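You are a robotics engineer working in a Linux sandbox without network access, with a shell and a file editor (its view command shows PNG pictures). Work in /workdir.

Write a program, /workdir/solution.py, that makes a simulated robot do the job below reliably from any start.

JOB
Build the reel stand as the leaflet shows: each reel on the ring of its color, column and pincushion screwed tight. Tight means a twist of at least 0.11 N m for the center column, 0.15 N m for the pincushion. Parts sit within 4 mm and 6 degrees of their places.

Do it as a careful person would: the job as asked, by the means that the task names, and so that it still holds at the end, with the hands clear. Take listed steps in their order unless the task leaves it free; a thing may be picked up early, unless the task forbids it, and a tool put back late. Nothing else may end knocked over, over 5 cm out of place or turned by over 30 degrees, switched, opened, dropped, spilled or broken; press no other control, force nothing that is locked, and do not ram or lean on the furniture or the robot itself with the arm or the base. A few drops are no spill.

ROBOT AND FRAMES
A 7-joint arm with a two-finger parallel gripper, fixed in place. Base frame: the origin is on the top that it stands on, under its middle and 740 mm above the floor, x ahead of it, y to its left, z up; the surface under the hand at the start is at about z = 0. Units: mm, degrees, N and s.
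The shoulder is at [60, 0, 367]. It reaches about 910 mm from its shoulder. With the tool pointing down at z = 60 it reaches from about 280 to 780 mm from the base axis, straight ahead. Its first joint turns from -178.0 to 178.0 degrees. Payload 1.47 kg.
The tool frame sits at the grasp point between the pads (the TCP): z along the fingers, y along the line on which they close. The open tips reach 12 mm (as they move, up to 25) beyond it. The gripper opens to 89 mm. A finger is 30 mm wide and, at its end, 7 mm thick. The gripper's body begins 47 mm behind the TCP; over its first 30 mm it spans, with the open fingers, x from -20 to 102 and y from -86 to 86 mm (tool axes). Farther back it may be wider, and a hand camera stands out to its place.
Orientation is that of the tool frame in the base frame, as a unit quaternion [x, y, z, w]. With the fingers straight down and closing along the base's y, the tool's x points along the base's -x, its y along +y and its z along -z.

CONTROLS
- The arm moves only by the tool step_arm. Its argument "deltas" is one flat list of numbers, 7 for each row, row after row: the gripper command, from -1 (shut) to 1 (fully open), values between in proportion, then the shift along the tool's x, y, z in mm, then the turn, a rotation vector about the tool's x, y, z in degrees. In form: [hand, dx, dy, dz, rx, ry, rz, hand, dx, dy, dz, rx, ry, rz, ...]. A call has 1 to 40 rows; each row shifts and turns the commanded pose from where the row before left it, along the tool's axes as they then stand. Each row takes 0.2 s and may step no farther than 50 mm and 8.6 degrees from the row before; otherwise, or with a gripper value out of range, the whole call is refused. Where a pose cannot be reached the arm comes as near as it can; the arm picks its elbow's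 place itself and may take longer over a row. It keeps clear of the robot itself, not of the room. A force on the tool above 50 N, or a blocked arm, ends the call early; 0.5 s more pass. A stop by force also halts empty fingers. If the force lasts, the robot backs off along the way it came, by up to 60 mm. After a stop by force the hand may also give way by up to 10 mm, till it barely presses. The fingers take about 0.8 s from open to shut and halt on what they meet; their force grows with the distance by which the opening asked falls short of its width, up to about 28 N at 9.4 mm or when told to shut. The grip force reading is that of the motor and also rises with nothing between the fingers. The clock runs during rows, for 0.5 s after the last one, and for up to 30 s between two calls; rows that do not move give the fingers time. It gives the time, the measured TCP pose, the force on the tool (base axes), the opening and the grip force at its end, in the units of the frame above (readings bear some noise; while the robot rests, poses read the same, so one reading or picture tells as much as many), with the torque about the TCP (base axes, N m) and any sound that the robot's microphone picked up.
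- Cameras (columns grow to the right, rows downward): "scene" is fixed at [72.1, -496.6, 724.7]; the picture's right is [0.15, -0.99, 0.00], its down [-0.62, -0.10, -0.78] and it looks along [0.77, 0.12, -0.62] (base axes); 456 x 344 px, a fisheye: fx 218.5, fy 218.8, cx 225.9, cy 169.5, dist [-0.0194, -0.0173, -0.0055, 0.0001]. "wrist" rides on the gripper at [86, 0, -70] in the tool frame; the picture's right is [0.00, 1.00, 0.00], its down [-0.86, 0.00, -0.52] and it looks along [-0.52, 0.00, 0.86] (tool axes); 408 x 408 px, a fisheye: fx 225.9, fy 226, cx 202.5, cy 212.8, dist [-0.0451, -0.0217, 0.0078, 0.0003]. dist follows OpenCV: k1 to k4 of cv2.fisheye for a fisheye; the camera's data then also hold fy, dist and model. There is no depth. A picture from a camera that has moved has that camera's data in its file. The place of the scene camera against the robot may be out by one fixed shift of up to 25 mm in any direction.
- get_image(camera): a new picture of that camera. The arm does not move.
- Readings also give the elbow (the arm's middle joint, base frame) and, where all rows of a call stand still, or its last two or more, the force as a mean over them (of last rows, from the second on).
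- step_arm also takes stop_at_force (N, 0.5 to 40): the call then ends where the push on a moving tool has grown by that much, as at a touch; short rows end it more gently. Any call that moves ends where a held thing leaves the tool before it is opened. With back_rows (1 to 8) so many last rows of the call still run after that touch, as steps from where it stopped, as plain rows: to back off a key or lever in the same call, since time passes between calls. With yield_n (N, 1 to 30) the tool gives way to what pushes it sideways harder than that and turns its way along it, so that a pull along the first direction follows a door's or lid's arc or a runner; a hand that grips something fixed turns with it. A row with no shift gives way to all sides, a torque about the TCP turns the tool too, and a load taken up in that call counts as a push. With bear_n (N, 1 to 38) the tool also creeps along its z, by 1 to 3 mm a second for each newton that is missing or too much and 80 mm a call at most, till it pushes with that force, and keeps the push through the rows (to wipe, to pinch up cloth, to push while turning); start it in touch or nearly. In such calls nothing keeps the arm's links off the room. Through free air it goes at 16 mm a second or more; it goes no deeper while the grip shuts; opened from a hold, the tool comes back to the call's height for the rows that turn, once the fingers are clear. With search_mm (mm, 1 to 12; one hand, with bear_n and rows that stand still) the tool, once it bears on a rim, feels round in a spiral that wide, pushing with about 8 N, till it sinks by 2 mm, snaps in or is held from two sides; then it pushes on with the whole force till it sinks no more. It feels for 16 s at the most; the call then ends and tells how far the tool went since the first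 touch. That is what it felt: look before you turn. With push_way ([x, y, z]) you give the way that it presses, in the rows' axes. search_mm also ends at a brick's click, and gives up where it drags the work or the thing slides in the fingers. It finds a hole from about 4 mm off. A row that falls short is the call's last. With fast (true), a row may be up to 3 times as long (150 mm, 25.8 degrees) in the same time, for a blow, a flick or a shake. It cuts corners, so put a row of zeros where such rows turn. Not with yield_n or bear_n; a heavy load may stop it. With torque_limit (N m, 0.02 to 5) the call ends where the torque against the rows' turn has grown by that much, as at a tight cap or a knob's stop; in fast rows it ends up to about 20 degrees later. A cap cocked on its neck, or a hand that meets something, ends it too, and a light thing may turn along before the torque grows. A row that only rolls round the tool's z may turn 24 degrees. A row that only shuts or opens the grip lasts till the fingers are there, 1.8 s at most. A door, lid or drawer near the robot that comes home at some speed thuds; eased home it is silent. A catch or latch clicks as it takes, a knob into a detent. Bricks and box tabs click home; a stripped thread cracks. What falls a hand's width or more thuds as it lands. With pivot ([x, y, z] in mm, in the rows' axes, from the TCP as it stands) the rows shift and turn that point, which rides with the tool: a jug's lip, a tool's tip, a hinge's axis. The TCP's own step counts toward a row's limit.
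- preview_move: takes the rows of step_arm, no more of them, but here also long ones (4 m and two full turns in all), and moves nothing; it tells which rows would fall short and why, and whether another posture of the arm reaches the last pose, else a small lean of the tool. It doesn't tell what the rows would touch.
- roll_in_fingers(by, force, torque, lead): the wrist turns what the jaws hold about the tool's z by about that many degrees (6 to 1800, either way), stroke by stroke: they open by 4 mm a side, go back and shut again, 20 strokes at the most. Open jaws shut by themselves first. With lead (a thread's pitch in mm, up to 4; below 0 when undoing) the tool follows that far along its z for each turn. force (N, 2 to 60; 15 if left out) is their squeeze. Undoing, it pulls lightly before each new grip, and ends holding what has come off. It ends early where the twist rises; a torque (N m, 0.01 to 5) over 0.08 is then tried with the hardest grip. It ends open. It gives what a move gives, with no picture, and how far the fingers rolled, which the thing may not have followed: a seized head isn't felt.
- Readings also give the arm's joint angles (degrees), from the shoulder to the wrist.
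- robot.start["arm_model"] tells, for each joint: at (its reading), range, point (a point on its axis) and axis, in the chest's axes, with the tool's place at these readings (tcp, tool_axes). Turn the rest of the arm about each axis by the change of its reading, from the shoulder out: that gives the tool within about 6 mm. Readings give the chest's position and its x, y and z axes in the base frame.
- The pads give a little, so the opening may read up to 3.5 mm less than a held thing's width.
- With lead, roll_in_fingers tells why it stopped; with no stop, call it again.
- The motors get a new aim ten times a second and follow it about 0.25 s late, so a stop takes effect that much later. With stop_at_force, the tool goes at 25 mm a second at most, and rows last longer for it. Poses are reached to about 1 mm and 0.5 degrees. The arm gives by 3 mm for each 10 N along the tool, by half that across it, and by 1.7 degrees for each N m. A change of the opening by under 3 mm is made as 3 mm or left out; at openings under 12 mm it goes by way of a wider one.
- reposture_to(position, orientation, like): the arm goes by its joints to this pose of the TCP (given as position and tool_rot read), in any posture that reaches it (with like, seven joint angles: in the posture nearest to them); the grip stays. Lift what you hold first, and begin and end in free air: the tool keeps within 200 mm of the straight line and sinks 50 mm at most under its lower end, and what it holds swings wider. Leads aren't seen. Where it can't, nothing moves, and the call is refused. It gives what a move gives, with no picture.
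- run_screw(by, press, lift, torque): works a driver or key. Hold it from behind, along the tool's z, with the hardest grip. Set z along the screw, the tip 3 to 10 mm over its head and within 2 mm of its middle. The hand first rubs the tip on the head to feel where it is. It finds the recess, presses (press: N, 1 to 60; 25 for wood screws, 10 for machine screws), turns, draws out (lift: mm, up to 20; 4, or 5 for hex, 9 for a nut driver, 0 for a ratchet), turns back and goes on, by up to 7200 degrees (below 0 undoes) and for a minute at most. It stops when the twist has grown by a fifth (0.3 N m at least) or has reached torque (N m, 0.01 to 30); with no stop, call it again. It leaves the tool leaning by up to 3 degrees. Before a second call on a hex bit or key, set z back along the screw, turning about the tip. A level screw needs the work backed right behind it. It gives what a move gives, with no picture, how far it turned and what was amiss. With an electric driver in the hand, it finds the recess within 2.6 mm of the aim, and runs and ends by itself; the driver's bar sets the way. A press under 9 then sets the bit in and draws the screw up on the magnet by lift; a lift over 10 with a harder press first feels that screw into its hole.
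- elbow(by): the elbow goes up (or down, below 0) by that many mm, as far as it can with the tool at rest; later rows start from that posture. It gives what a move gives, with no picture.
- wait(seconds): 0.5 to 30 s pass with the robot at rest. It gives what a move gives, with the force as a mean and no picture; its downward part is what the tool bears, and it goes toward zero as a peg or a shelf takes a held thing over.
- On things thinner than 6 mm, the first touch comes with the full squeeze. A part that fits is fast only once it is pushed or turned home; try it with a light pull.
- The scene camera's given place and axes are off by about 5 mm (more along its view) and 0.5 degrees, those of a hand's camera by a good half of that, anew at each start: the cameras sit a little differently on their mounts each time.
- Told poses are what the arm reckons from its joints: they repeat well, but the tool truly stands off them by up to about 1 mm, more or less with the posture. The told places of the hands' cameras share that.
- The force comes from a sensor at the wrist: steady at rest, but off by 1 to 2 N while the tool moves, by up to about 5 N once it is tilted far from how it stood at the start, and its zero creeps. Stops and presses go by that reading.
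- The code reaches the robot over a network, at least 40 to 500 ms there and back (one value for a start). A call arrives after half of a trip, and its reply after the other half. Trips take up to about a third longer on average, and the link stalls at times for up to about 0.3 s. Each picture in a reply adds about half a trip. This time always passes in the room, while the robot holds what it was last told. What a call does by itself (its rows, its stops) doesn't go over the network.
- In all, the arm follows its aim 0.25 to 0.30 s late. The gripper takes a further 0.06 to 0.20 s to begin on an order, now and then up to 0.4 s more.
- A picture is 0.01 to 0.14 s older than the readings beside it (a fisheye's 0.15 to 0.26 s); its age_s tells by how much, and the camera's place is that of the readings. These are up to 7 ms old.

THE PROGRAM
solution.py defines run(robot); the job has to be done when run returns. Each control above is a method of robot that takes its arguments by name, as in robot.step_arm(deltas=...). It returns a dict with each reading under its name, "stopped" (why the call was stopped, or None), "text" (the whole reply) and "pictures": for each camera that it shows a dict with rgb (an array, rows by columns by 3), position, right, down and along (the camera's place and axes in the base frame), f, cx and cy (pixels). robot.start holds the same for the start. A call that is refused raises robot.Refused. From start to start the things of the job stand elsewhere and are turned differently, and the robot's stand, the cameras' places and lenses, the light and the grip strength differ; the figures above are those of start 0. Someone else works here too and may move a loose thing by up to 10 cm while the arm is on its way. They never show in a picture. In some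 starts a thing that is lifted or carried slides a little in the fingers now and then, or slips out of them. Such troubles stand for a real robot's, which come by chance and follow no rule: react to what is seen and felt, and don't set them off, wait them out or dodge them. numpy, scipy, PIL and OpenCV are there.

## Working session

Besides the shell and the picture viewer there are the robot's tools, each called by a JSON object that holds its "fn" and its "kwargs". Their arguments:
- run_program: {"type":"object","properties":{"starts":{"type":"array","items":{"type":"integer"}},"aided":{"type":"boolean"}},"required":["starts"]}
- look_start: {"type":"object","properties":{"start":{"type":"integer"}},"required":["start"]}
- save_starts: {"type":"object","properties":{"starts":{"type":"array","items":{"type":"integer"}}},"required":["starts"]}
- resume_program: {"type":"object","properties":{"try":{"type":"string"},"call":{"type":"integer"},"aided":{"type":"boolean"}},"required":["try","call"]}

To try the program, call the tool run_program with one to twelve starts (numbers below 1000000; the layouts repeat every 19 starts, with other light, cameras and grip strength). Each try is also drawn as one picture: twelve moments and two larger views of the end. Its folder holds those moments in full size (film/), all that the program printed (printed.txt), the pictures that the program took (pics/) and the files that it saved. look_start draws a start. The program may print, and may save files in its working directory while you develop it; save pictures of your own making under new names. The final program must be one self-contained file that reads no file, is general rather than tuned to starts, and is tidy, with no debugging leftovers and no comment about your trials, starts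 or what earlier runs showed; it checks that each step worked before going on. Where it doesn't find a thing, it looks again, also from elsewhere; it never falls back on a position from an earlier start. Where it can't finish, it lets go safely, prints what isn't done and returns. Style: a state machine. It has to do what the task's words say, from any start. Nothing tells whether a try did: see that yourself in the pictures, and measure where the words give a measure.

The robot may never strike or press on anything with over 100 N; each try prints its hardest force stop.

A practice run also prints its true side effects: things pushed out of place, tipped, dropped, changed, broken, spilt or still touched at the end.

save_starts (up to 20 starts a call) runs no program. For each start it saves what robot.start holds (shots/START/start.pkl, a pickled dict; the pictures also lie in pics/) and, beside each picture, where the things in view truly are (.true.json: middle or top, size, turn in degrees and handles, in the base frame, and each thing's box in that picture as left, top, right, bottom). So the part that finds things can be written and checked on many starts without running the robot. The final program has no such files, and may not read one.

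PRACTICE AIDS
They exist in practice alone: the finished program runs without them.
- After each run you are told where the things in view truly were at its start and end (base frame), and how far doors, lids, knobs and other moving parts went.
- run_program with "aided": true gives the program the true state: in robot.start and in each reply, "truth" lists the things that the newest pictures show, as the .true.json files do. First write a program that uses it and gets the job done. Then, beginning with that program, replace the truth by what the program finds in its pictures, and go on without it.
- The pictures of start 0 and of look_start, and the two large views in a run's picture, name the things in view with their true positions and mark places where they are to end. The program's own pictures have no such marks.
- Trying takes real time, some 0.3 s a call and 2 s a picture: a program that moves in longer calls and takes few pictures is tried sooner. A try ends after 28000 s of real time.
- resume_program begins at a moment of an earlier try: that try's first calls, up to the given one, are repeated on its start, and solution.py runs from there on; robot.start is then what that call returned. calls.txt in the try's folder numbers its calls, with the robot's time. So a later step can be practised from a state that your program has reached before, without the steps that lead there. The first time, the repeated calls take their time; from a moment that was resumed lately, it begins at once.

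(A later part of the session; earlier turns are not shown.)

```bash
cd /workdir; cat src/f_find.py src/g_room.py
```

```text
# ---------------------------------------------------------------- finding things

SLIDING = [4, 4, 0.01, 0.003, 0.003, 4]     # slack of a thing that stands flat


def agreement(views, tone, points):
    """The share of the views that show this tone at these points."""
    total, seen = 0, 0.5
    for view in views:
        pixels = view.pixels(points)
        total, seen = total + sample(view.tones[tone], pixels), seen + sample(view.usable, pixels)
    return total / seen


def floor_plan(centre, reach, step):
    """A square grid of points on the table."""
    span = np.arange(-reach, reach + 1, step)
    return combos(centre[0] + span, centre[1] + span, [0]).reshape(len(span), len(span), 3)


def edge_match(body, views, others=(), shifts=np.zeros((1, 3))):
    """How well the edges in the views follow a body's outline, up to 1, for each of some small shifts."""
    total, count = np.zeros(len(shifts)), 12
    for view in views:
        points, tangents = body.outline(view, others)
        pixels, normals = view.trace(points, tangents)
        doubled = np.stack([normals[:, 0] ** 2 - normals[:, 1] ** 2, 2 * normals.prod(1)], 1)
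        grain = sample(view.soft_grain, pixels + np.tensordot(shifts, view.pixel_rates(points), (1, 1)))
        total, count = total + (grain * doubled).sum((1, 2)), count + len(pixels)
    return total / count


def match(body, views, others=(), shifts=np.zeros((1, 3))):
    """How well the views show a body's edges and colours, from 0 to about 1, for each of some small shifts."""
    tones = {}
    for view in views:
        points, expected = body.surface(view, others)
        pixels = view.pixels(points) + np.tensordot(shifts, view.pixel_rates(points), (1, 1))
        for tone in set(expected):
            tones.setdefault(tone, []).append(sample(view.tones[tone], pixels[:, expected == tone]))
    shares = {tone: np.hstack(found).mean(1) for tone, found in tones.items()}
    colour = (shares.get(body.shape.cue[0], 0) + np.mean(list(shares.values()) or [0], 0)) / 2
    return 0.75 * edge_match(body, views, others, shifts) + 0.45 * colour


def best_views(views, point, count):
    return sorted((v for v in views if v.shows(point)), key=lambda v: length(v.eye - point))[:count]


def on_bare_top(views, points):
    """How well the views agree that these points lie on the table or on a board."""
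    return np.minimum(1, agreement(views, TABLE, points) + agreement(views, BROWN, points))


def seeds(shape, views, centre, reach, others):
    """Places where the views agree on the shape's cue, the best first."""
    tone, spot, size = shape.cue
    step = 3 if size < 6 else 6
    plan = floor_plan(centre, reach, step)
    ground = 0.2 + blur(on_bare_top(views, plan + 4 * UP), (shape.radius + 15) / step) ** 2
    levels = {round((level + spot[2] * np.cos(np.radians(tilt)) + 0.8 * shape.radius * np.sin(np.radians(tilt))) / 8) * 8
              for tilt, _, supports in shape.rests for level in supports}
    found = []
    for level in levels:
        share = agreement(views, tone, plan + level * UP)
        peaks = (blur(share, size / step * 0.7) - blur(share, size / step * 3)) * ground
        if shape is PLATE:
            holes = cv2.dilate(peaks, np.ones((2, 2)))
            peaks = blur(np.max([np.min([np.roll(holes, (-41 / step * heading(spin + k)[:2]).round().astype(int), (0, 1))
                                         for k in (0, 120, 240)], 0) for spin in range(0, 120, 5)], 0), 0.8)
        for i, j in np.argwhere((peaks == cv2.dilate(peaks, np.ones((5, 5)))) & (peaks > 0.02)):
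            found.append((peaks[i, j], plan[i, j] + level * UP))
    places = []
    for _, place in sorted(found, key=lambda f: -f[0])[:300]:
        if all(length((place - p)[:2]) > 10 for p in places) and all(body.gap(place) > 2 for body in others):
            places.append(place)
    return places


def settle(body, views, others=()):
    """Fits a body that is roughly placed. One that stands upright keeps its height."""
    if body.shape is PLATE:
        body = max((body.moved(0, spin * body.axis) for spin in range(0, 120, 6)), key=lambda b: match(b, views, others)[0])
    for _ in range(2):
        body = fit(body, views, SLIDING if body.tilt < 0.5 and body.shape is not ROD else [4, 4, 2, 4, 4, 4], others)
    return body


def search(shape, seed, views, others, rests):
    """The pose of a shape that best explains the views, with its cue near the seed, and its score."""
    span = np.arange(-12, 12.1, 3 if shape.radius > 5 else 2)
    tried = []
    for tilt, count, supports in rests:
        for yaw in np.arange(count) * 360 / count / (shape.fold if shape.fold and not tilt else 1):
            frame = turn(yaw * UP) @ turn([0, tilt, 0])
            body = Body(shape, seed - frame @ shape.cue[1], frame)
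            body = body.moved(-body.lowest * UP)
            for levels in [supports] if count > 1 else np.reshape(supports, (-1, 1)):
                shifts = combos(span, span, levels)
                scores = match(body, views, shifts=shifts)
                tried.append((scores.max() + 0.03 * (not tilt), body.moved(shifts[scores.argmax()])))
    fitted = []
    for _, body in sorted(tried, key=lambda t: -t[0])[:3]:
        if body.tilt > 60:
            slides = np.outer(np.linspace(-0.5, 0.5, 31) * shape.height, body.axis * [1, 1, 0])
            body = body.moved(slides[match(body, views, others, slides).argmax()])
        body = settle(body, views, others)
        around = body.middle * [1, 1, 0] + 4 * UP + (shape.radius + 22) * heading(np.arange(0, 360, 15))
        doubt = (body.lowest < -5) + 0.02 * (body.tilt > 3) + 0.3 * ramp(on_bare_top(views, around).mean(), 0.4, 0.1)
        if shape is THIMBLE:
            doubt += agreement(views, WHITE, body.middle * [1, 1, 0] + 4 * UP + 22 * heading(np.arange(0, 360, 15))).mean()
        fitted.append((match(body, views, others)[0] - doubt, body))
    return max(fitted, key=lambda f: f[0])


def find(shape, views, centre, reach, others=(), wanted=1):
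    """The best matches of a shape within reach of a centre, with their scores. Its usual way to lie is tried first."""
    places, found = seeds(shape, views, centre, reach, others)[:4 + 3 * wanted], []
    for rests in (shape.rests[:1], shape.rests):
        for seed in places:
            sure = [body for score, body in found if score > shape.sure]
            if len(sure) < wanted and all(body.gap(seed) > 8 for body in sure):
                score, body = search(shape, seed, best_views(views, seed, 4), others, rests)
                if all(other.gap(body.middle) > 0 for other in others):
                    found.append((score, body))
    found.sort(key=lambda f: -f[0])
    return [f for k, f in enumerate(found) if all(f[1].gap(better.middle) > 3 for _, better in found[:k])]


# ---------------------------------------------------------------- keeping clear

class Box:
    def __init__(self, middle, half, frame=np.eye(3)):
        self.middle, self.half, self.frame = np.array(middle, float), np.array(half, float), frame
        self.reach = length(self.half)

    def gap(self, points):
        over = abs((points - self.middle) @ self.frame) - self.half
        return length(np.maximum(over, 0)) + np.minimum(over.max(-1), 0)

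    def hides(self, points, eye):
        start, rays = (eye - self.middle) @ self.frame, (points - eye) @ self.frame + 1e-9
        low, high = (-self.half - start) / rays, (self.half - start) / rays
        return np.maximum(np.minimum(low, high).max(-1), 0) < np.minimum(np.maximum(low, high).min(-1), 1)


PLINTH = Box([-1, 41, 84], [140, 173, 17])      # the slab that the arm stands on


class Leaflet(Box):
    """The leaning sheet, given by the middle of its front edge and the heading in which it leans."""

    def __init__(self, front, yaw):
        leaning = turn(yaw * UP) @ turn([0, 28.4, 0])
        super().__init__(front + leaning @ [8, 0, 152], [8, 211, 152], leaning)
        self.front, self.yaw = front, yaw

    def moved(self, shift, spin):
        return Leaflet(self.middle + shift + turn(spin) @ (self.front - self.middle), self.yaw + spin[2])

    def fitted(self, views):
        leaflet = self
        for _ in range(2):
            leaflet = fit(leaflet, views, [8, 8, 0.01, 0.003, 0.003, 2], reaches=(9, 6, 3, 2))
        return leaflet

    def outline(self, view, others=()):
        corners = self.middle + (self.half * [[-1, -1, -1], [-1, 1, -1], [-1, 1, 1], [-1, -1, 1], [-1, -1, -1]]) @ self.frame.T
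        points = np.linspace(corners[:-1], corners[1:], 32)[1:-1].reshape(-1, 3)
        keep = view.shows(points)
        return points[keep], np.tile(unit(np.diff(corners, axis=0)), (30, 1))[keep]


def find_leaflet(views, centre):
    """The leaning sheet of the leaflet's size that best fits the paper in the views."""
    plan = floor_plan(centre, 760, 8)
    paper = np.dstack([1.5 * agreement(views, PAPER, plan + h * UP) - agreement(views, TABLE, plan + h * UP)
                       for h in range(0, 241, 40)])
    middle, found = len(plan) // 2, []
    for yaw in np.arange(0, 360, 1.5):
        turned = cv2.warpAffine(paper, cv2.getRotationMatrix2D((middle, middle), -yaw, 1), paper.shape[:2])
        strip, end = cv2.blur(turned, (51, 1)), cv2.blur(turned, (5, 1))
        sheet = np.mean([np.roll(strip[..., k], -max(3 * k, 2), 0) for k in (0, *range(7))], 0)
        front = np.mean([np.roll(strip[..., 0], k, 0) for k in (1, 3)], 0)
        sides = np.mean([np.roll(end[..., k], (-3 * k, side), (0, 1)) for k in range(4) for side in (-29, 29)], 0)
        score = sheet - 2 * np.maximum(0.3 - sheet, 0) - 0.2 * front - 0.24 * sides
        i, j = np.unravel_index(score.argmax(), score.shape)
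        found.append((score[i, j], plan[middle, middle] + turn(yaw * UP) @ [8 * (i - middle), 8 * (j - middle), 0], yaw))
    return Leaflet(*max(found, key=lambda f: f[0])[1:]).fitted(views)


class Ground:
    """Where the table is bare, as the views around a centre show it."""

    def __init__(self, views, centre):
        plan = floor_plan(centre, 600, 10)
        self.corner = plan[0, 0]
        self.bare = (blur(agreement(views, TABLE, plan), 0.7) > 0.55).astype(np.float32)
        self.spots = plan[::2, ::2][cv2.erode(self.bare, np.ones((9, 9)), borderValue=0)[::2, ::2] > 0]

    def gap(self, points):
        return points[..., 2] - 12 * (1 - sample(self.bare, (points - self.corner)[..., 1::-1] / 10))


def clearance(points, things, pads=0.0):
    """For each set of padded points, its least distance from the things, up to 30."""
    gaps = np.full(points.shape[:-1], 200.0)
    for thing in things:
        near = ((points - thing.middle) ** 2).sum(-1) < (thing.reach + 60) ** 2
        gaps[near] = np.minimum(gaps[near], thing.gap(points[near]))
    return np.minimum((gaps - pads).min(-1), 30)


def hand_points(opening, held=None):
    """Points on the hand and on what it holds, in the tool frame, and a padding for each."""
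    parts = [block_points(block, 6 if k in (0, 1, 4, 5) else 15) for k, block in enumerate(hand_blocks(opening))]
    pads = [np.full(len(part), 0.0 if k in (0, 1, 4, 5) else 5.0) for k, part in enumerate(parts)]
    if held:
        parts.append(held.place + held.shape.rims[:, 0] @ held.frame.T)
        pads.append(np.zeros(len(parts[-1])))
    return np.vstack(parts), np.hstack(pads)


def posed(points, places, frames):
    return places[:, None] + points @ frames.swapaxes(1, 2)


FIT, STAND_UP, SHIFT = range(3)             # what a part is picked up for


class Room:
    """What is known to stand on the table, and which poses of the arm suit it."""

    def __init__(self, chain):
        self.chain = chain
        self.stand = self.leaflet = self.rack = self.ground = None
        self.loose, self.walls = [], []
        self.failed = []                    # poses of the hand that did not work out

    @property
    def screens(self):
        """The fixed things that are cut out of the pictures."""
        return [PLINTH] + [self.leaflet] * bool(self.leaflet)

    def fence(self):
        """Shuts the work place off behind the leaflet and far to both sides of the foot."""
        frame, foot = turn(self.leaflet.yaw * UP), self.stand.foot.place
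        self.walls = [Box(self.leaflet.front + frame @ [400, 0, 400], [200, 900, 400], frame),
                      *(Box(foot + frame @ [0, side * 810, 400], [900, 200, 400], frame) for side in (-1, 1))]

    def bodies(self, skip=None):
        return [body for body in (self.stand.parts if self.stand else []) + self.loose if body is not skip]

    def things(self, skip=None):
        return self.screens + self.walls + [self.rack] * bool(self.rack) + self.bodies(skip)

    def arm_clearance(self, joints):
        """The distance of the forearm and the wrist from the table and the things on it."""
        points = self.chain.forward(joints)[0]
        flange = points[:, 7] + 190 * unit(points[:, 6] - points[:, 7])
        links = np.concatenate([np.linspace(points[:, 3], points[:, 5], 7, axis=1),
                                np.linspace(points[:, 5], flange, 3, axis=1)], 1)
        return np.minimum(clearance(links, self.things()[1:], 58.0), links[..., 2].min(1) - 70)

    def hand_clearance(self, places, frames, opening, skip=None):
        """The distance of the hand from the things, and of all but its finger tips from the ground."""
        hand, pads = hand_points(opening)
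        points = posed(hand, places, frames)
        return np.minimum(clearance(points, self.things(skip), pads), self.ground.gap(points[:, pads > 0]).min(1) - 3)

    def postures(self, places, frames, now):
        """Joint angles for these poses and how awkward each is; without end where it is out of reach."""
        joints, reached = self.chain.inverse(places, frames)
        cost = abs(joints - now).max(1) / 200 + (joints[:, 6] / 140) ** 8 + (joints[:, 4] / 70) ** 2
        for rise in (0, 60, np.maximum(190 - places[:, 2:], 0)):
            raised, reaches = self.chain.inverse(places + rise * UP, frames, joints)
            reached &= reaches
            cost += (ramp(raised[:, 3], 166, 178) + ramp(raised[:, 3], 60, 30)) / 2 + abs(raised[:, 2]) / 60
        for place, frame in self.failed:
            cost += 4 * (length(places - place) < 75) * ramp(length(turn_between(frame, frames)), 30, 10)
        return joints, np.where(reached & (self.arm_clearance(joints) > 8), cost, np.inf)

    def vantage(self, target, distance, floor, earlier, now, held=None, opening=OPEN):
        """A pose from which the camera sees the target, from another side than the earlier eyes did."""
        yaws, leans, more = combos(np.arange(0, 360, 20), (-35, -20, -8, 5, 20, 35), (0, 70)).T
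        frames, (hand, pads) = tool_frame(yaws, leans), hand_points(opening, held)
        ways = frames @ SIGHT
        places = target - (distance + more)[:, None] * ways - frames @ CAMERA
        back = np.maximum(0, floor + 8 - posed(hand, places, frames)[..., 2].min(1)) / -ways[:, 2]
        places = places - back[:, None] * ways
        eyes = places + frames @ CAMERA
        joints, cost = self.postures(places, frames, now)
        cost += abs(leans) / 30 + (more + back) / 60 + sum(5 * ramp(angle(ways, target - eye), 45, 0) for eye in earlier)
        probes = target + np.array([[0, 0, 0], [12, 0, 0], [-12, 0, 0], [0, 12, 0], [0, -12, 0]])[:, None] + 0 * eyes
        for thing in self.things():
            if thing.gap(target) > 8:
                cost += sum(thing.hides(probe, eyes) for probe in probes) * (1.5 if thing in self.screens else 0.5)
        for k in np.argsort(cost)[:np.isfinite(cost).sum()]:
            if clearance(places[k] + hand @ frames[k].T, self.things(), pads) > 20:
                return places[k], frames[k], joints[k]
        raise Trouble("no place to look from")

    def route(self, start, goal, hand, pads, floor):
        """Postures for the arm to swing through from start to goal. The way is raised till it is clear; if that
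        does not help, the arm is drawn in before it swings round."""
        direct = np.linspace(start, goal, int((abs(goal - start) / [45, 45, 45, 45, 90, 50, 150]).max()) + 2)
        drawn_in = np.tile([0.0, 0, 0, 150, 0, 30, 0], (len(direct), 1))
        drawn_in[:, [0, 6]] = np.clip(direct[:, [0, 6]] + direct[:, [2, 4]], -160, 160)
        low, high = np.sort(self.chain.forward(direct)[0][[0, -1], 7, 2])
        for way, ceiling in ((direct, max(high, HIGH) + 60), (np.vstack([start, drawn_in, goal]), 520)):
            for height in np.arange(low, ceiling, 20):
                postures = np.vstack([start, self.chain.raised(way, height), goal])
                if self.is_clear(postures, hand, pads, floor):
                    return postures[1:][abs(np.diff(postures, axis=0)).max(1) > 0.3]
        raise Trouble("no clear way for the arm")

    def is_clear(self, postures, hand, pads, floor):
        """Whether the arm and its hand keep off all things while they swing through these postures.
        But for the first and the last leg, the hand also stays above the floor."""
        path = np.linspace(postures[:-1], postures[1:], 12, axis=1).reshape(-1, 7)
        links, _, frames = self.chain.forward(path)
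        swept = posed(hand, links[:, 7], frames)
        if swept[12:-12, :, 2].min() < floor or self.arm_clearance(path).min() < 5:
            return False
        gaps = clearance(swept, self.things(), pads)
        first, last = np.minimum([gaps[0] - 3, gaps[-1] - 3], 14)
        return gaps[:12].min() > first and gaps[-12:].min() > last and gaps[12:-12].min() > max(min(first, last), 8)

    def grasps(self, body, step, now):
        """Ways to take a body, the best first: cost, lean, pose, joints, opening and the way to lift it."""
        flips = [body.axis] + [-body.axis] * (body.shape is ROD or body.shape in REELS.values())
        ways = []
        for axis in flips:
            frame = turn(bearing(axis) * UP) @ turn([0, angle(axis, UP), 0])
            yaws, leans, heights = combos(np.arange(0, 360, 10), (0, -15, 15, -30, 30, -45, 45, -60, 60, -75, 75, -90, 90), step.grips).T
            frames = frame @ tool_frame(yaws, leans)
            places = body.middle + np.outer(heights - body.shape.height / 2, axis)
            ways += [(p, f, lean, axis, step.grips.index(h)) for p, f, lean, h in zip(places, frames, leans, heights)
                     if f[2, 2] < -0.55 and abs(f[2, 1]) < (0.75 if abs(axis[2]) > 0.5 else 0.55)]
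        places, frames, leans, axes, ranks = (np.array(column) for column in zip(*ways))
        tips = block_points(hand_blocks(step.width + 6)[0], 30)
        tips = np.vstack([tips, tips * [1, -1, 1]])
        ground = body.lowest + (7 if body.shape is PLATE else 0.7 if body.shape is ROD else 2)
        rises = UP - frames[:, :, 1] * frames[:, 2:, 1]
        places += np.maximum(0, ground - posed(tips, places, frames)[..., 2].min(1))[:, None] * rises / rises[:, 2:]
        line = body.place + np.outer(np.arange(0, 61.0 if body.shape is COLUMN else body.shape.height), body.axis)
        local = (line - places[:, None]) @ frames
        cover = ((abs(local[..., 0]) < 15) & (abs(local[..., 2] - tip_reach(step.width) + 18) < 18)).sum(1)
        joints, cost = self.postures(places, frames, now)
        cost += abs(leans) / 25 + angle(frames[:, :, 2], -UP) / 45 + 0.2 * ranks + 2 * ramp(cover, 22, 4) + 3 * abs(frames[:, 2, 1])
        cost[cover < 4] = np.inf
        keep, found = np.flatnonzero(np.isfinite(cost)), []
        for opening in (min(step.width + 15, OPEN), step.width + 8):
            hand, pads = hand_points(opening)
            gaps = self.hand_clearance(places[keep], frames[keep], opening, body)
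            good = (gaps > 0) & (clearance(posed(hand, places[keep], frames[keep]), [body], pads / 2) > 1)
            for k, gap in zip(keep[good], gaps[good]):
                held = Body(body.shape, body.middle - body.shape.height / 2 * axes[k],
                            body.frame if body.shape.fold else tipped(axes[k]))
                found.append(Grasp(cost[k] + 2.5 * ramp(gap, 12, 1) + (opening < step.width + 9), leans[k], places[k], frames[k],
                                   joints[k], opening, held.within(places[k], frames[k])))
        return sorted(found, key=lambda grasp: grasp.cost)

    def way_out(self, grasp, body):
        """The shift that frees a grasped body from under an overhang, so that it can be lifted; or None."""
        hand, pads = hand_points(grasp.opening, grasp.held)
        points, rises = grasp.place + hand @ grasp.frame.T, np.outer(np.arange(10, 100, 15), UP)[:, None]
        if clearance(points + rises, [PLINTH], pads).min() > 4:
            return np.zeros(3)
        slides, ways = combos((12, 20, 30, 45), bearing(-grasp.frame[:, 2]) + np.array([-30, 0, 30])).T
        shifts = slides[:, None] * (heading(ways) + 0.3 * UP)
        gaps = [clearance(points + shift + rises, self.things(body), pads).min() for shift in shifts]
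        return shifts[np.argmax(gaps)] if max(gaps) > 2 else None

    def placings(self, held, width, goals, now, skip=None):
        """The best of the goals (bodies) for a held part: its cost, the goal, and the hand's pose and joints there."""
        frames = np.array([goal.frame @ held.frame.T for goal in goals])
        places = np.array([goal.place for goal in goals]) - frames @ held.place
        joints, cost = self.postures(places, frames, now)
        gaps = self.hand_clearance(places, frames, width + 9, skip)
        cost = np.where(gaps > 0, cost + 2.5 * ramp(gaps, 12, 0), np.inf)
        cost += [(goal.tilt > 60) * angle(goal.axis, (SHOULDER - goal.place) * [1, 1, 0]) / 40 for goal in goals]
        eyes = places + frames @ CAMERA + 30 * UP
        for body in self.bodies(skip):
            cost += 1.5 * body.hides(np.array([goal.place * [1, 1, 0] + max(goal.place[2], DECK + 8) * UP for goal in goals]), eyes) \
                * (body.gap(goals[0].middle) > 6)
        k = cost.argmin()
        return cost[k], goals[k], places[k], frames[k], joints[k]

    def seats(self, step):
        """The part of a step at its place on the stand, turned in all the ways that fit."""
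        foot = self.stand.foot
        return [Body(step.shape, step.spot + step.rest * UP, turn(spin * UP)).carried(foot.place, foot.frame)
                for spin in range(0, 360, 120 if step.shape.fold else 10)]

    def berths(self, body, near, skip=None):
        """A body, tilted as it is, on the best free spots of the table. If it lies, its top points toward the arm."""
        spots, found = self.ground.spots, []
        room = np.min([thing.gap(spots + 25 * UP) for thing in self.things(skip)], 0)
        lies = body.tilt > 60
        cost = length(spots - near) / 400 + 3 * ramp(room, 110, 30)
        cost += abs(length(spots - SHOULDER * [1, 1, 0]) - (560 if lies else 440)) / 80
        for _ in range(3):
            spot = spots[cost.argmin()]
            cost += 3 * (length(spots - spot) < 70)
            spins = np.arange(-30, 31, 15) + bearing(SHOULDER - spot) - bearing(body.axis) if lies else range(0, 360, 20)
            found += [body.moved((spot - body.middle) * [1, 1, 0] - body.lowest * UP, spin * UP) for spin in spins]
        return found

    def goals(self, purpose, step, part, skip=None):
        """Where a part may go: on the stand, upright on the table, or elsewhere on the table as it lies."""
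        if purpose == FIT:
            return self.seats(step)
        return self.berths(Body(part.shape, part.place) if purpose == STAND_UP else part, part.middle, skip)

    def plan(self, body, step, now):
        """The best grasp of a body, what it is taken for, and the shift that frees it."""
        upright = Body(step.shape, step.grips[0] * UP, turn([180, 0, 0]))
        again = 1.5 + 3 * step.pickups + min(self.placings(upright, step.width, self.seats(step), now, body)[0], 5)
        purposes = [(FIT, 0, step.lean), (STAND_UP, again, 50 if body.shape is not ROD else -1), (SHIFT, again + 2 + 4 * step.pickups, 90)]
        options = [(grasp.cost + extra, purpose, grasp) for grasp in self.grasps(body, step, now)
                   for purpose, extra, lean in purposes if abs(grasp.lean) <= lean]
        best, tried = (np.inf,), set()
        for cost, purpose, grasp in sorted(options, key=lambda option: option[0]):
            kind = (purpose, grasp.lean, round(grasp.held.place[2] / 3))
            if cost < best[0] and kind not in tried and (shift := self.way_out(grasp, body)) is not None:
                tried.add(kind)
                goals = self.goals(purpose, step, grasp.held.carried(grasp.place, grasp.frame), body)
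                best = min(best, (cost + self.placings(grasp.held, step.width, goals, now, body)[0], grasp, purpose, shift),
                           key=lambda plan: plan[0])
        if best[0] == np.inf:
            raise Trouble("the hand cannot get at it")
        return best[1:]


class Grasp:
    """A pose of the hand at a part. Lean is the angle between the two, held the part in the tool frame."""

    def __init__(self, cost, lean, place, frame, joints, opening, held):
        self.cost, self.lean, self.place, self.frame = cost, lean, place, frame
        self.joints, self.opening, self.held = joints, opening, held
```

```bash
cd /workdir; sed -n 1,290p src/h_job.py
```

```text
# ---------------------------------------------------------------- the job

NUDGES = np.vstack([np.zeros((2, 3)), 1.6 * heading(np.arange(0, 720, 144)), 3.2 * heading(np.arange(36, 756, 144))])
PATIENCE = 8                                # failures in one step before the job is given up


class Job:
    """The state machine. Each state is a method that returns the next one."""

    def __init__(self, robot):
        self.robot, self.arm = robot, Arm(robot)
        self.room, self.steps = Room(self.arm.chain), leaflet_steps()
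        self.mount, self.floor = np.zeros(6), HIGH
        self.views = []                     # the first, wide views
        self.part = self.held = None        # the part in work: on the table, and in the tool frame
        self.purpose = FIT
        self.haunts, self.blanks = [], []   # where the part is still to be sought, and where it was not

    def run(self):
        state = self.find_foot
        while state:
            try:
                state = state()
            except (Trouble, self.robot.Refused) as trouble:
                state = self.note(trouble)

    @property
    def step(self):
        return self.steps[0]

    def note(self, trouble):
        if not self.steps:
            print(f"The last look at the stand failed: {trouble}.")
            return self.park
        print(f"{self.step.name}: {trouble}")
        self.step.failures += 1
        return self.recover if self.step.failures < PATIENCE else self.give_up

    # -- moving and looking

    def go(self, place, frame, like):
        """Rises, swings over and sinks to a pose, feeling for what may be in the way."""
        arm = self.arm
        self.room.failed.append((place, frame))
        hand, pads = hand_points(arm.width, self.held)
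        above = np.clip(self.floor - (place + hand @ frame.T)[:, 2].min(), 0, 50) * UP
        joints = arm.chain.inverse((place + above)[None], frame[None], like[None])[0][0]
        arm.swing(self.room.route(arm.joints, joints, hand, pads, self.floor))
        if not arm.near(place, frame) and arm.feel(place, 7, 5, frame):
            raise Trouble("something is in the hand's way")
        self.room.failed.pop()

    def snap(self):
        self.arm.rest()
        return View(self.robot.get_image(camera="wrist")["pictures"]["wrist"], self.arm.width, self.mount)

    def inspect(self, target, count, distance=170, screened=True):
        """Views of a place from several sides."""
        arm, views = self.arm, []
        if not self.held and arm.hand < 1:
            arm.rise(CRUISE + 50)
            arm.grip(OPEN)
        for _ in range(count):
            self.go(*self.room.vantage(target, distance, self.floor, [v.eye for v in views], arm.joints, self.held, arm.width))
            views.append(self.snap().cut_out(self.room.screens) if screened else self.snap())
        return views

    def refit_stand(self, views, others=()):
        """Brings the stand's pose up to date; false if it is no longer there."""
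        others, stand = [*others, *self.room.loose], self.room.stand
        stand = fit(stand, views, [2, 2, 0.01, 0.003, 0.003, 2], others, (4, 2, 2))
        if match(stand, views, others)[0] < 0.42:
            return False
        self.room.stand = stand
        return True

    def refit_rods(self, views, others=()):
        """Finds how the rods lean in their holes."""
        foot, *parts = self.room.stand.parts
        for k, rod in enumerate(parts):
            if rod.shape is ROD:
                rest = [foot, *parts[:k], *parts[k + 1:], *others]
                hole = min((foot.place + foot.frame @ at + 10 * UP for at in RINGS.values()), key=lambda h: length(h - rod.place))
                leans = [Body(ROD, hole, turn(lean)) for lean in combos(*[np.arange(-4.5, 5, 1.5)] * 2, [0]) if length(lean) < 5]
                rod = max(leans, key=lambda body: match(body, views, rest)[0] - 0.01 * body.tilt)
                parts[k] = fit(rod, views, [0.3, 0.3, 0.05, 0.5, 0.5, 0.01], rest, (2, 2))
        self.room.stand = Stand([foot, *parts])

    def refind_stand(self):
        stand = self.room.stand
        views = self.inspect(stand.middle, 3, 300)
        span = combos(np.arange(-12, 13, 3), np.arange(-12, 13, 3), [0])
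        tried = [stand] + [stand.moved(foot.middle - stand.middle, turn_between(stand.foot.frame, foot.frame))
                           for _, foot in find(FOOT, views, stand.middle, 200, wanted=2)]
        tried = [s.moved(span[match(s, views, (), span).argmax()]) for s in tried]
        self.room.stand = max((fit(s, views, SLIDING) for s in tried), key=lambda s: match(s, views)[0])
        if not self.refit_stand(views):
            raise Trouble("the stand is not to be seen")

    def refit_loose(self, views, centre):
        """Brings the poses of the loose parts near a centre up to date, and forgets those that are gone."""
        room = self.room
        for body in [b for b in room.loose if length(b.middle - centre) < 170 and len(best_views(views, b.middle, 2)) > 1]:
            room.loose.remove(body)
            others, near = room.bodies(), best_views(views, body.middle, 3)
            settled = settle(body, near, others)
            if match(settled, near, others)[0] > 0.65 * body.shape.sure:
                room.loose.append(settled)
            else:
                room.loose += [b for score, b in find(body.shape, views, body.middle, 130, others)[:1] if score > 0.8 * body.shape.sure]

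    def refit_held(self, view):
        """Finds how the part sits in the fingers, and returns it where it now is."""
        arm = self.arm
        if arm.width < self.step.width - 4:
            raise Trouble("it slipped out of the fingers")
        part, pads = self.held.carried(arm.place, arm.frame), arm.place + 10 * arm.frame[:, 2]
        slides = combos(np.arange(-9, 9.1, 1.5), [0], np.arange(-9, 24.1, 1.5)) @ arm.frame.T
        tried = []
        for swing in np.arange(-24, 25, 3):
            spin = swing * arm.frame[:, 1]
            body = part.moved((turn(spin) - np.eye(3)) @ (part.middle - pads), spin)
            scores = match(body, [view], (), slides) - 0.004 * (abs(swing) + length(slides) + length(slides[:, :2]))
            tried.append((scores.max(), body.moved(slides[scores.argmax()])))
        score, slid = max(tried, key=lambda t: t[0])
        if score > match(part, [view])[0] + 0.25:
            part = fit(slid, [view], [0.3, 0.15, 0.6, 0.1, 0.5, 1], (), (3, 2, 2), arm.frame)
        elif part.shape is PLATE:
            part = fit(part, [view], [0.1, 0.1, 0.03, 0.02, 0.05, 1], (), (3, 2, 2), arm.frame)
        self.held = part.within(arm.place, arm.frame)
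        return part

    def hold_at(self, goal, shift=0):
        """The hand's pose that puts the held part at a goal."""
        frame = goal.frame @ self.held.frame.T
        return goal.place + shift - frame @ self.held.place, frame

    def let_go(self):
        arm = self.arm
        self.held = None
        arm.grip(max(self.step.width + 9, arm.width))
        arm.move(arm.place - 50 * arm.frame[:, 2], step=12)

    # -- states: getting to know the table

    def find_foot(self):
        """Looks down from a fan of high poses till the foot and the leaflet are found."""
        arm, room = self.arm, self.room
        arm.rise(HIGH + 45)
        self.views, yaws, around = [self.snap()], list(range(-120, 121, 30)), bearing(arm.place - SHOULDER)
        room.stand, room.leaflet, room.walls, self.floor = None, None, [], HIGH
        while yaws:
            yaw = min(yaws, key=lambda a: abs(a - around) + 0.2 * abs(a))
            yaws.remove(yaw)
            place, frame = SHOULDER * [1, 1, 0] + 410 * heading(yaw) + 330 * UP, tool_frame(yaw, 20)
            self.go(place, frame, arm.chain.inverse(place[None], frame[None])[0][0])
            self.views.append(self.snap())
            if len(self.views) > 2 and not room.stand:
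                for score, foot in find(FOOT, self.views, SHOULDER, 760)[:1]:
                    if score > FOOT.sure and len(best_views(self.views, foot.top, 2)) > 1:
                        room.stand, around = Stand([foot]), bearing(foot.place + 170 * foot.frame[:, 0] - SHOULDER)
            if len(self.views) > 3 and room.stand:
                leaflet = find_leaflet(self.views, room.stand.middle * [1, 1, 0])
                if edge_match(leaflet, self.views)[0] > 0.6 and len(best_views(self.views, leaflet.front, 2)) > 1:
                    room.leaflet = leaflet
                    room.fence()
                    break
        if not room.leaflet:
            raise Trouble(f"the {'leaflet' if room.stand else 'foot'} is not to be seen")
        self.floor = CRUISE
        return self.measure_foot

    def measure_foot(self):
        """Close views of the foot give its pose, the camera's seat on its mount and the leaflet's edge."""
        room, foot = self.room, self.room.stand.foot
        near = self.inspect(foot.top, 4, screened=False)
        if match(settle(foot, near), near)[0] < 0.6:
            raise Trouble("the foot is not where it was")
        foot = settle(foot, near)
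        wide = [view for view in self.views if match(settle(foot, [view]), [view])[0] > 0.7]
        self.mount, foot, error = calibrate(foot, near + wide, self.mount)
        if error > 0.45:
            raise Trouble("the views of the foot do not agree")
        room.stand, self.views = Stand([foot]), near + self.views
        for view in self.views:
            view.remount(self.mount)
        self.views += self.inspect(room.leaflet.front, 1, 260, screened=False)
        room.leaflet = room.leaflet.fitted(self.views)
        room.fence()
        return self.survey

    def survey(self):
        """Finds the parts on both sides of the foot, and the bare places on the table."""
        room, foot = self.room, self.room.stand.foot
        views = [view.cut_out(room.screens) for view in self.views]
        for side in (-230, 230):
            views += self.inspect(foot.place + side * foot.frame[:, 1], 3, 300)
        room.loose = []
        for shape in (CUSHION, PLATE, *REELS.values(), ROD, COLUMN, THIMBLE):
            wanted = 3 if shape is ROD else 1
            room.loose += [body for score, body in find(shape, views, foot.place, 500, room.bodies(), wanted)[:wanted]
                           if score > 0.75 * shape.sure]
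        rods = np.array([body.place for body in room.loose if body.shape is ROD and body.tilt < 10]).reshape(-1, 3)
        if len(rods) > 1:
            row = max((a - b for a in rods for b in rods), key=length)
            room.rack = Box(rods.mean(0) * [1, 1, 0] + 16 * UP, [min(length(row), 100) / 2 + 28, 14, 16], turn(bearing(row) * UP))
        room.ground, self.views = Ground(views, foot.place), []
        return self.begin_step

    # -- states: fetching a part

    def begin_step(self):
        if not self.steps:
            return self.review
        foot = self.room.stand.foot
        self.haunts = [foot.place + foot.frame @ [x, y, 0] for x, y in
                       ((0, -230), (0, 230), (0, 0), (-200, -300), (-200, 300), (0, 480), (0, -480), (220, 200), (-250, 0))]
        self.blanks = []
        return self.locate

    def locate(self):
        """Looks closely at the place where the part is thought to be."""
        room, shape = self.room, self.step.shape
        guesses = [body for body in room.loose if body.shape is shape]
        if not guesses:
            return self.seek
        guess = min(guesses, key=lambda body: body.tilt * 9 + length(body.middle - room.stand.middle))
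        views = self.inspect(guess.middle, 3)
        room.loose.remove(guess)
        self.refit_loose(views, guess.middle)
        if length(guess.middle - room.stand.middle) < 190 and not self.refit_stand(views):
            self.refind_stand()
        for score, self.part in find(shape, views, guess.middle, 130, room.bodies())[:1]:
            if score > shape.sure * (0.9 - 0.03 * self.step.failures):
                room.loose.append(self.part)
                return self.pick if length(self.part.middle - guess.middle) < 45 else self.locate
        self.blanks.append(guess.middle)
        self.haunts.insert(0, guess.middle * [1, 1, 0]) if len(self.blanks) == 1 else None
        return self.locate

    def seek(self):
        """Searches the next piece of the table for the part."""
        room, shape = self.room, self.step.shape
        if not self.haunts:
            raise Trouble("it is not to be seen")
        centre = self.haunts.pop(0)
        try:
            views = self.inspect(centre, 3, 260)
        except Trouble:
            return self.seek
        room.loose += [body for score, body in find(shape, views, centre, 300, room.bodies(), 2)
                       if score > 0.75 * shape.sure and all(length(body.middle - blank) > 20 for blank in self.blanks)][:1]
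        return self.locate

    def pick(self):
        """Takes the part, after a last look that it is still there."""
        arm, room, step = self.arm, self.room, self.step
        grasp, self.purpose, way_out = room.plan(self.part, step, arm.joints)
        step.pickups += 1
        if step.pickups > PATIENCE:
            raise Trouble("it does not come to lie well")
        arm.grip(grasp.opening)
        ahead = grasp.frame[:, 2]
        self.go(grasp.place - 45 * ahead, grasp.frame, grasp.joints)
        view, others = self.snap(), room.bodies(self.part)
        seen = fit(self.part, [view], [0.5, 0.5, 0.01, 0.003, 0.003, 0.3], others)
        place = grasp.place + seen.middle - self.part.middle
        if match(seen, [view], others)[0] < 0.5 * step.shape.sure / (1 + step.failures) or length(place - grasp.place) > 3.5:
            raise Trouble("it has moved")
        room.failed.append((grasp.place, grasp.frame))
        if arm.feel(place, 4, 4, grasp.frame):
            if length(arm.place - place) > 12:
                raise Trouble("the fingers met something above it")
            arm.move(arm.place - (1.5 + tip_reach(step.width) - tip_reach(grasp.opening)) * ahead)
        arm.grip(0)
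        if abs(arm.width - step.width) > 3:
            arm.grip(grasp.opening)
            raise Trouble("the fingers missed it")
        held = grasp.held.carried(place, grasp.frame).within(arm.place, arm.frame)
        self.held = held.moved(-held.middle * [0, 1, 0], unit(np.cross(held.axis, held.axis * [1, 0, 1])) * angle(held.axis, held.axis * [1, 0, 1]))
        room.loose.remove(self.part)
        room.failed.pop()
        self.snap()
        if way_out.any():
            arm.move(arm.place + way_out, step=6)
        arm.rise(arm.place[2] + 35, 10)
        return self.insert if self.purpose == FIT else self.set_down

    def set_down(self):
        """Puts the part on a free spot, from where it can be taken better."""
```

```bash
cd /workdir; sed -n 290,530p src/h_job.py; cat dev/hook.py
```

```text
        """Puts the part on a free spot, from where it can be taken better."""
        arm, room, step = self.arm, self.room, self.step
        part = self.refit_held(self.snap())
        cost, goal, place, frame, joints = room.placings(self.held, step.width, room.goals(self.purpose, step, part), arm.joints)
        if cost == np.inf:
            raise Trouble("there is no room to put it down")
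        self.go(place + 35 * UP, frame, joints)
        self.refit_held(self.snap())
        place, frame = self.hold_at(goal)
        arm.move(place + 25 * UP, frame)
        if not arm.feel(place - 8 * UP, 2.5, 1.5):
            raise Trouble("it does not touch the table")
        if arm.place[2] > place[2] + 12:
            room.ground.spots = room.ground.spots[length(room.ground.spots - goal.middle * [1, 1, 0]) > 70]
            raise Trouble("the spot is taken")
        part = self.held.carried(arm.place, arm.frame)
        room.loose.append(part.moved(-part.lowest * UP))
        arm.move(arm.place + 0.5 * UP)
        self.let_go()
        return self.locate

    # -- states: putting a part on

    def line_up(self, seat, height, nudge):
        """Brings the held part over its seat (given on the foot) by sight. Returns the seat and the way from it
        to where the part enters."""
        arm, room = self.arm, self.room
        for _ in range(3):
            view = self.snap()
            part = self.refit_held(view)
            if not self.refit_stand([view], [part]):
                self.refind_stand()
                raise Trouble("the stand has moved")
            goal, mouth = seat.carried(room.stand.foot.place, room.stand.foot.frame), np.zeros(3)
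            for rod in room.stand.parts:
                if rod.shape is ROD and seat.shape in REELS.values() and length((rod.place - goal.place)[:2]) < 10:
                    mouth = (rod.top - goal.place) * [1, 1, 0]
            place, frame = self.hold_at(goal, mouth + nudge + (height - goal.place[2]) * UP)
            done = length((place - arm.place)[:2]) < 1.5 and abs(place[2] - arm.place[2]) < 3
            if arm.feel(place, 4, 4, frame):
                raise Trouble("it touched too early")
            if done:
                break
        return goal, mouth + nudge

    def lower(self, goal, mouth):
        """Lowers the held part from over its mouth toward its goal, and returns how far above that it stops."""
        arm, step = self.arm, self.step
        depth = step.entry - step.rest
        legs = [mouth + (depth - 12) * UP, 0.7 * mouth + 20 * UP] if depth > 50 else []
        if not any(arm.feel(self.hold_at(goal, leg)[0], 3, 3) for leg in legs):
            arm.feel(self.hold_at(goal, (0 if legs else mouth) - 3 * UP)[0], 3, 2)
        for way in range(0, 1100, 137):
            above = self.held.carried(arm.place, arm.frame).place[2] - step.rest
            if not 4 < above < depth - 20:
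                break
            arm.move(self.hold_at(goal, 2.5 * heading(way) + (above + 2) * UP)[0])
            if not arm.feel(self.hold_at(goal, 2.5 * heading(way) + (above - 8) * UP)[0], 3, 2):
                arm.feel(self.hold_at(goal, -3 * UP)[0], 3, 2)
        return above

    def insert(self):
        """Lowers the part onto its seat; where it lands on a rim, tries again close by."""
        arm, room, step = self.arm, self.room, self.step
        depth = step.entry - step.rest
        for attempt, nudge in enumerate(NUDGES):
            if attempt and depth > 25:
                views = self.inspect(room.stand.foot.place + 85 * UP, 2)
                self.refit_stand(views)
                self.refit_rods(views)
            if not attempt or depth > 25:
                cost, goal, place, frame, joints = room.placings(self.held, step.width, room.seats(step), arm.joints)
                if cost == np.inf:
                    raise Trouble("the hand has no room at the stand")
                seat = goal.within(room.stand.foot.place, room.stand.foot.frame)
                self.go(place + (depth + 40) * UP, frame, joints)
            goal, mouth = self.line_up(seat, step.entry + 12, nudge)
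            if step.lead and (angle(self.held.axis, -UP) > 4 or abs(self.held.place[0]) > 3):
                raise Trouble("it sits askew in the fingers")
            above = self.lower(goal, mouth)
            if arm.width < step.width - 4:
                raise Trouble("it slipped out of the fingers")
            if above < min(4, depth / 2):
                arm.move(arm.place + 0.5 * UP)
                if step.lead:
                    return self.screw
                self.let_go()
                return self.check
            arm.move(arm.place + (depth + 12 - above) * UP, step=10)
        raise Trouble("it does not go on")

    def over_screw(self):
        """The hand's pose on the axis of the stand, as low as it stands and as little turned as may be."""
        arm = self.arm
        return self.room.stand.foot.place + arm.place[2] * UP, tipped(-arm.frame[:, 2]).T @ arm.frame

    def screw(self):
        """Runs the part down its thread, stroke by stroke, till the twist rises."""
        arm, step = self.arm, self.step
        self.held, left = None, (step.rest - step.home) / step.lead * 360 + 900
        for by in [120] + [900] * int(left / 900 + 0.5):
            arm.read(self.robot.roll_in_fingers(by=by, force=20, torque=0.13, lead=step.lead))
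            stopped = arm.stopped
            arm.grip(step.width + 9)
            arm.move(*self.over_screw())
            if stopped and by > 120:
                break
        return self.tighten

    def tighten(self):
        """Twists with the hardest grip, and reads the twist at the wrist."""
        arm, step = self.arm, self.step
        for _ in range(4):
            place, frame = self.over_screw()
            if arm.joints[6] > 100:
                arm.move(place, frame @ turn(-70 * UP))
            arm.grip(0)
            slack, twists = arm.twist, []
            for _ in range(10):
                arm.follow([(arm.aim[0], arm.aim[1] @ turn(3 * UP))])
                twists.append(slack - arm.twist)
                if arm.stopped or twists[-1] > 2 * step.tight:
                    break
            step.twist = max(twists)
            arm.grip(step.width + 9)
            if step.twist > 1.5 * step.tight:
                break
        self.let_go()
        return self.check

    def check(self):
        """Looks whether the part of this step sits at its place."""
        room, step = self.room, self.step
        foot = room.stand.foot
        views = self.inspect(foot.place + foot.frame @ step.spot + (step.home + step.shape.height / 2) * UP, 2)
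        seat = room.seats(step)[0].moved((step.home - step.rest) * UP)
        if not self.refit_stand(views, [seat]):
            self.refind_stand()
            return self.check
        seat = room.seats(step)[0].moved((step.home - step.rest) * UP)
        rises = np.outer(np.arange(0, step.rest - step.home + 1), UP)
        part = seat.moved(rises[match(seat, views, room.stand.parts, rises).argmax()])
        for _ in range(2):
            part = fit(part, views, [1, 1, 0.3, 2, 2, 1] if step.shape is ROD else [1, 1, 0.7, 0.5, 0.5, 1], room.stand.parts)
        off = part.middle - seat.middle
        if match(part, views, room.stand.parts)[0] < 0.7 * step.shape.sure or length(off[:2]) > 3.8 or part.tilt > 8:
            print(f"{step.name}: not at its place")
            step.failures += 1
            return self.begin_step if step.failures < PATIENCE else self.give_up
        if step.lead and (off[2] > 3 or step.twist < 1.15 * step.tight):
            self.part = part
            return self.take_up_screw
        print(f"{step.name}: in place, {length(off):.1f} mm and {part.tilt:.1f} degrees off"
              + f", tightened with {step.twist:.2f} N m" * bool(step.lead))
        room.stand = Stand(room.stand.parts + [part if step.shape is ROD else seat])
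        if PLATE not in [body.shape for body in room.stand.parts]:
            self.refit_rods(views)
        room.loose = [body for body in room.loose if body.shape is not step.shape or step.shape is ROD]
        room.failed = []
        self.steps.pop(0)
        return self.begin_step

    def take_up_screw(self):
        """Goes back to a part that sits on its thread but is not yet tight."""
        arm, room, step = self.arm, self.room, self.step
        step.failures += 1
        if step.failures >= PATIENCE:
            return self.give_up
        held = Body(step.shape, step.grips[0] * UP, turn([180, 0, 0]))
        cost, _, place, frame, joints = room.placings(held, step.width, room.seats(step), arm.joints)
        place = place + (self.part.place[2] - step.rest) * UP
        arm.grip(step.width + 15)
        self.go(place + 70 * UP, frame, joints)
        if arm.feel(place, 4, 4):
            raise Trouble("the fingers met something above it")
        return self.screw

    # -- states: trouble and the end

    def recover(self):
        """Gets clear after a failure and goes on from what is found."""
        arm, room, step = self.arm, self.room, self.step
        if not room.ground:
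            return self.find_foot
        arm.rest(2)
        if self.held and arm.width > step.width - 4:
            arm.rise(arm.place[2] + 30, 10)
            if self.purpose == FIT and (step.failures % 2 or step.shape is ROD):
                return self.insert
            self.purpose = STAND_UP if step.failures % 4 < 3 else SHIFT
            return self.set_down
        self.begin_step()
        if self.held:
            self.haunts.insert(0, arm.place * [1, 1, 0])
        dropped, self.held = self.held, None
        if arm.place[2] < CRUISE + 60:
            self.let_go()
        if length((arm.place - room.stand.middle)[:2]) < 110 and (dropped or step.lead):
            step.failures -= 1
            return self.check
        return self.locate

    def review(self):
        """A last look at the whole stand."""
        stand = self.room.stand
        views = self.inspect(stand.middle + 50 * UP, 4, 200)
        self.refit_stand(views)
        for part in self.room.stand.parts[1:]:
            others = self.room.bodies(part)
            if part.shape not in (ROD, COLUMN) and match(part, views, others)[0] < 0.5 * part.shape.sure:
                print(f"The {part.shape.name} no longer shows at its place.")
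        print("The reel stand is built.")
        return self.park

    def give_up(self):
        arm = self.arm
        print("Not done: " + ", ".join(step.name for step in self.steps) + ".")
        try:
            if self.held and arm.width > 2:
                self.purpose = SHIFT
                self.set_down()
        except (Trouble, self.robot.Refused):
            arm.feel(arm.place * [1, 1, 0], 3, 4)
            arm.grip(arm.width + 9)
        self.steps = []
        return self.park

    def park(self):
        self.arm.follow([(self.arm.place + max(0, HIGH - self.arm.place[2]) * UP, self.arm.frame)])
        return None


def run(robot):
    Job(robot).run()


# ================= dev hook =================
HELD = []
import copy, pickle, time, traceback, sys, os
np.set_printoptions(precision=1, suppress=True, linewidth=200)
class Spy:
    def __init__(s, robot):
        s.r, s.start, s.Refused, s.rec, s.truth, s.t, s.n = robot, robot.start, robot.Refused, [], robot.start.get('truth'), 0, 0
    def __getattr__(s, name):
        f = getattr(s.r, name)
        def call(**k):
            try: o = f(**k)
            except s.Refused as e:
                s.rec.append((name, str(e))); LOG('   REFUSED', name, str(e)[:80]); raise
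            s.n += 1; s.t = o.get('t', s.t); r = dict(o)
            if o.get('pictures'):
                s.truth = o.get('truth'); r['pictures'] = {c: dict(p, rgb=cv2.imencode('.png', p['rgb'])[1]) for c, p in o['pictures'].items()}
            if o.get('stopped'): LOG('   stop', name, o['stopped'][:70], np.array(o['position']), np.array(o['contact_force']), np.round(o['wrist_torque'], 2).tolist(), o['width'])
            for l in o.get('text', '').split('\n'):
                if 'sound' in l or 'heard' in l or 'rolled' in l: LOG('   ', l[:160])
            s.rec.append((name, r)); return o
        return call
LINES = []
def LOG(*a):
    LINES.append(' '.join(f'{x:.2f}' if isinstance(x, float) else str(x) for x in a))
    if os.environ.get('ECHO'): sys.__stdout__.write(LINES[-1] + '\n')
TN = {'foot': 'stand foot', 'centre column': 'center column', 'rod': 'brass rod', 'thimble': 'thimble', 'top plate': 'top plate', 'pincushion': 'pincushion'}
def vs_truth(spy, b):
    L = [t for t in spy.truth or [] if t['name'] == TN.get(b.shape.name, 'cotton reel')]
    if not L: return ''
    c = b.middle + 7.5 * UP * (b.shape is FOOT); t = min(L, key=lambda t: length(c - t['centre']))
    return f"T{c - t['centre']} tilt {b.tilt:.0f}/{t['tilt']}"
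def in_tool(spy, arm, b):
    L = [t for t in spy.truth or [] if t['name'] == TN.get(b.shape.name, 'cotton reel')]
    if not L: return ''
    t = min(L, key=lambda t: length(b.middle - t['centre'])); return (t['centre'] - arm.place) @ arm.frame
_print = print
def print(*a):
    LOG('##', *a)
    if 'Not done' in str(a[0]) or 'built' in str(a[0]): _print(*a)
class Dev(Job):
    def run(self):
        state = self.find_foot
        while state:
            LOG(f'[{self.robot.n} {self.robot.t:.0f}s]', state.__name__, self.steps[0].name if self.steps else '')
            try: state = state()
            except (Trouble, self.robot.Refused) as trouble: state = self.note(trouble)
    def measure_foot(self):
        r = Job.measure_foot(self); LOG('  mount', np.round(self.mount, 2).tolist(), len(self.views), vs_truth(self.robot, self.room.stand.foot), [(l.front, round(l.yaw)) for l in self.room.screens[1:]]); return r
    def survey(self):
        r = Job.survey(self); LOG('  loose', [(b.shape.name[:4], b.middle.round().astype(int).tolist(), round(b.tilt)) for b in self.room.loose]); return r
    def pick(self):
        LOG('  part', self.part.middle, vs_truth(self.robot, self.part))
        r = Job.pick(self); self.tt0 = in_tool(self.robot, self.arm0, self.held.carried(self.arm0.place, self.arm0.frame)); self.h0 = self.held
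        HELD.append((self.n0, self.step.name, self.held.place, self.held.frame, self.mount, 0)); LOG('  tt0', self.tt0); LOG('  held', self.held.middle, round(angle(self.held.axis, -UP), 1), 'w', self.arm.width, 'purpose', self.purpose, self.arm.joints.round()); return r
    def snap(self):
        v = Job.snap(self); self.arm0 = copy.copy(self.arm); self.n0 = self.robot.n
        if self.held and sys._getframe(1).f_code.co_name != 'pick' and self.robot.truth:
            HELD.append((self.n0, self.step.name, self.h0.place, self.h0.frame, self.mount, 1))
            tt = in_tool(self.robot, self.arm, self.held.carried(self.arm.place, self.arm.frame))
            if len(tt) and len(self.tt0) and length(tt - self.tt0) > 2.2: LOG('## SLID', tt - self.tt0, 'at', self.n0); self.tt0 = tt
        return v
    def refit_held(self, view):
        h = self.held; p = Job.refit_held(self, view)
        LOG('  inhand', self.held.middle - h.middle, turn_between(np.eye(3), self.held.frame @ h.frame.T), 'm', float(match(p, [view])[0]), vs_truth(self.robot, p), 'true in tool', in_tool(self.robot, self.arm, p)); return p
    def refit_stand(self, views, others=()):
        s = self.room.stand; ok = Job.refit_stand(self, views, others); n = self.room.stand
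        LOG('  stand', (n.middle - s.middle)[:2], round(turn_between(s.foot.frame, n.foot.frame)[2], 1), 'm', float(match(n, views, [*others, *self.room.loose])[0]), ok, vs_truth(self.robot, n.foot)); return ok
    def refit_rods(self, views, others=()):
        Job.refit_rods(self, views, others); R = [r for r in self.room.stand.parts if r.shape is ROD]
        if R: LOG('  rods', *[f'{(r.top - r.place)[:2]} {vs_truth(self.robot, r)}' for r in R])
    def lower(self, goal, mouth):
        a = Job.lower(self, goal, mouth); LOG('  lower: mouth', mouth[:2], 'above', float(a)); return a
    def let_go(self):
        LOG('  letgo', self.held.carried(self.arm.place, self.arm.frame).place if self.held else '', self.arm.joints.round()); Job.let_go(self)
_find = find
def find(shape, *a, **k):
    r = _find(shape, *a, **k); LOG('   find', shape.name, [(round(float(s), 2), b.middle.round().astype(int).tolist(), round(b.tilt)) for s, b in r[:3]]); return r
_match = match
def match(body, views, *a, **k):
    r = _match(body, views, *a, **k); f = sys._getframe(1).f_code.co_name
    if f in ('pick', 'check', 'review', 'refit_loose') and len(r) == 1: LOG('   match', f, body.shape.name, float(r[0]))
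    return r
def run(robot):
    spy = Spy(robot); t0 = time.process_time()
    try: Dev(spy).run()
    except Exception:
        LOG(traceback.format_exc()); _print(traceback.format_exc()[-700:])
    LOG('cpu', round(time.process_time() - t0))
    if not os.environ.get('REPLAY'):
        open('log.txt', 'w').write('\n'.join(LINES) + '\n'); pickle.dump((robot.start, spy.rec), open('rec.pkl', 'wb')); pickle.dump(HELD, open('held.pkl', 'wb'))
```

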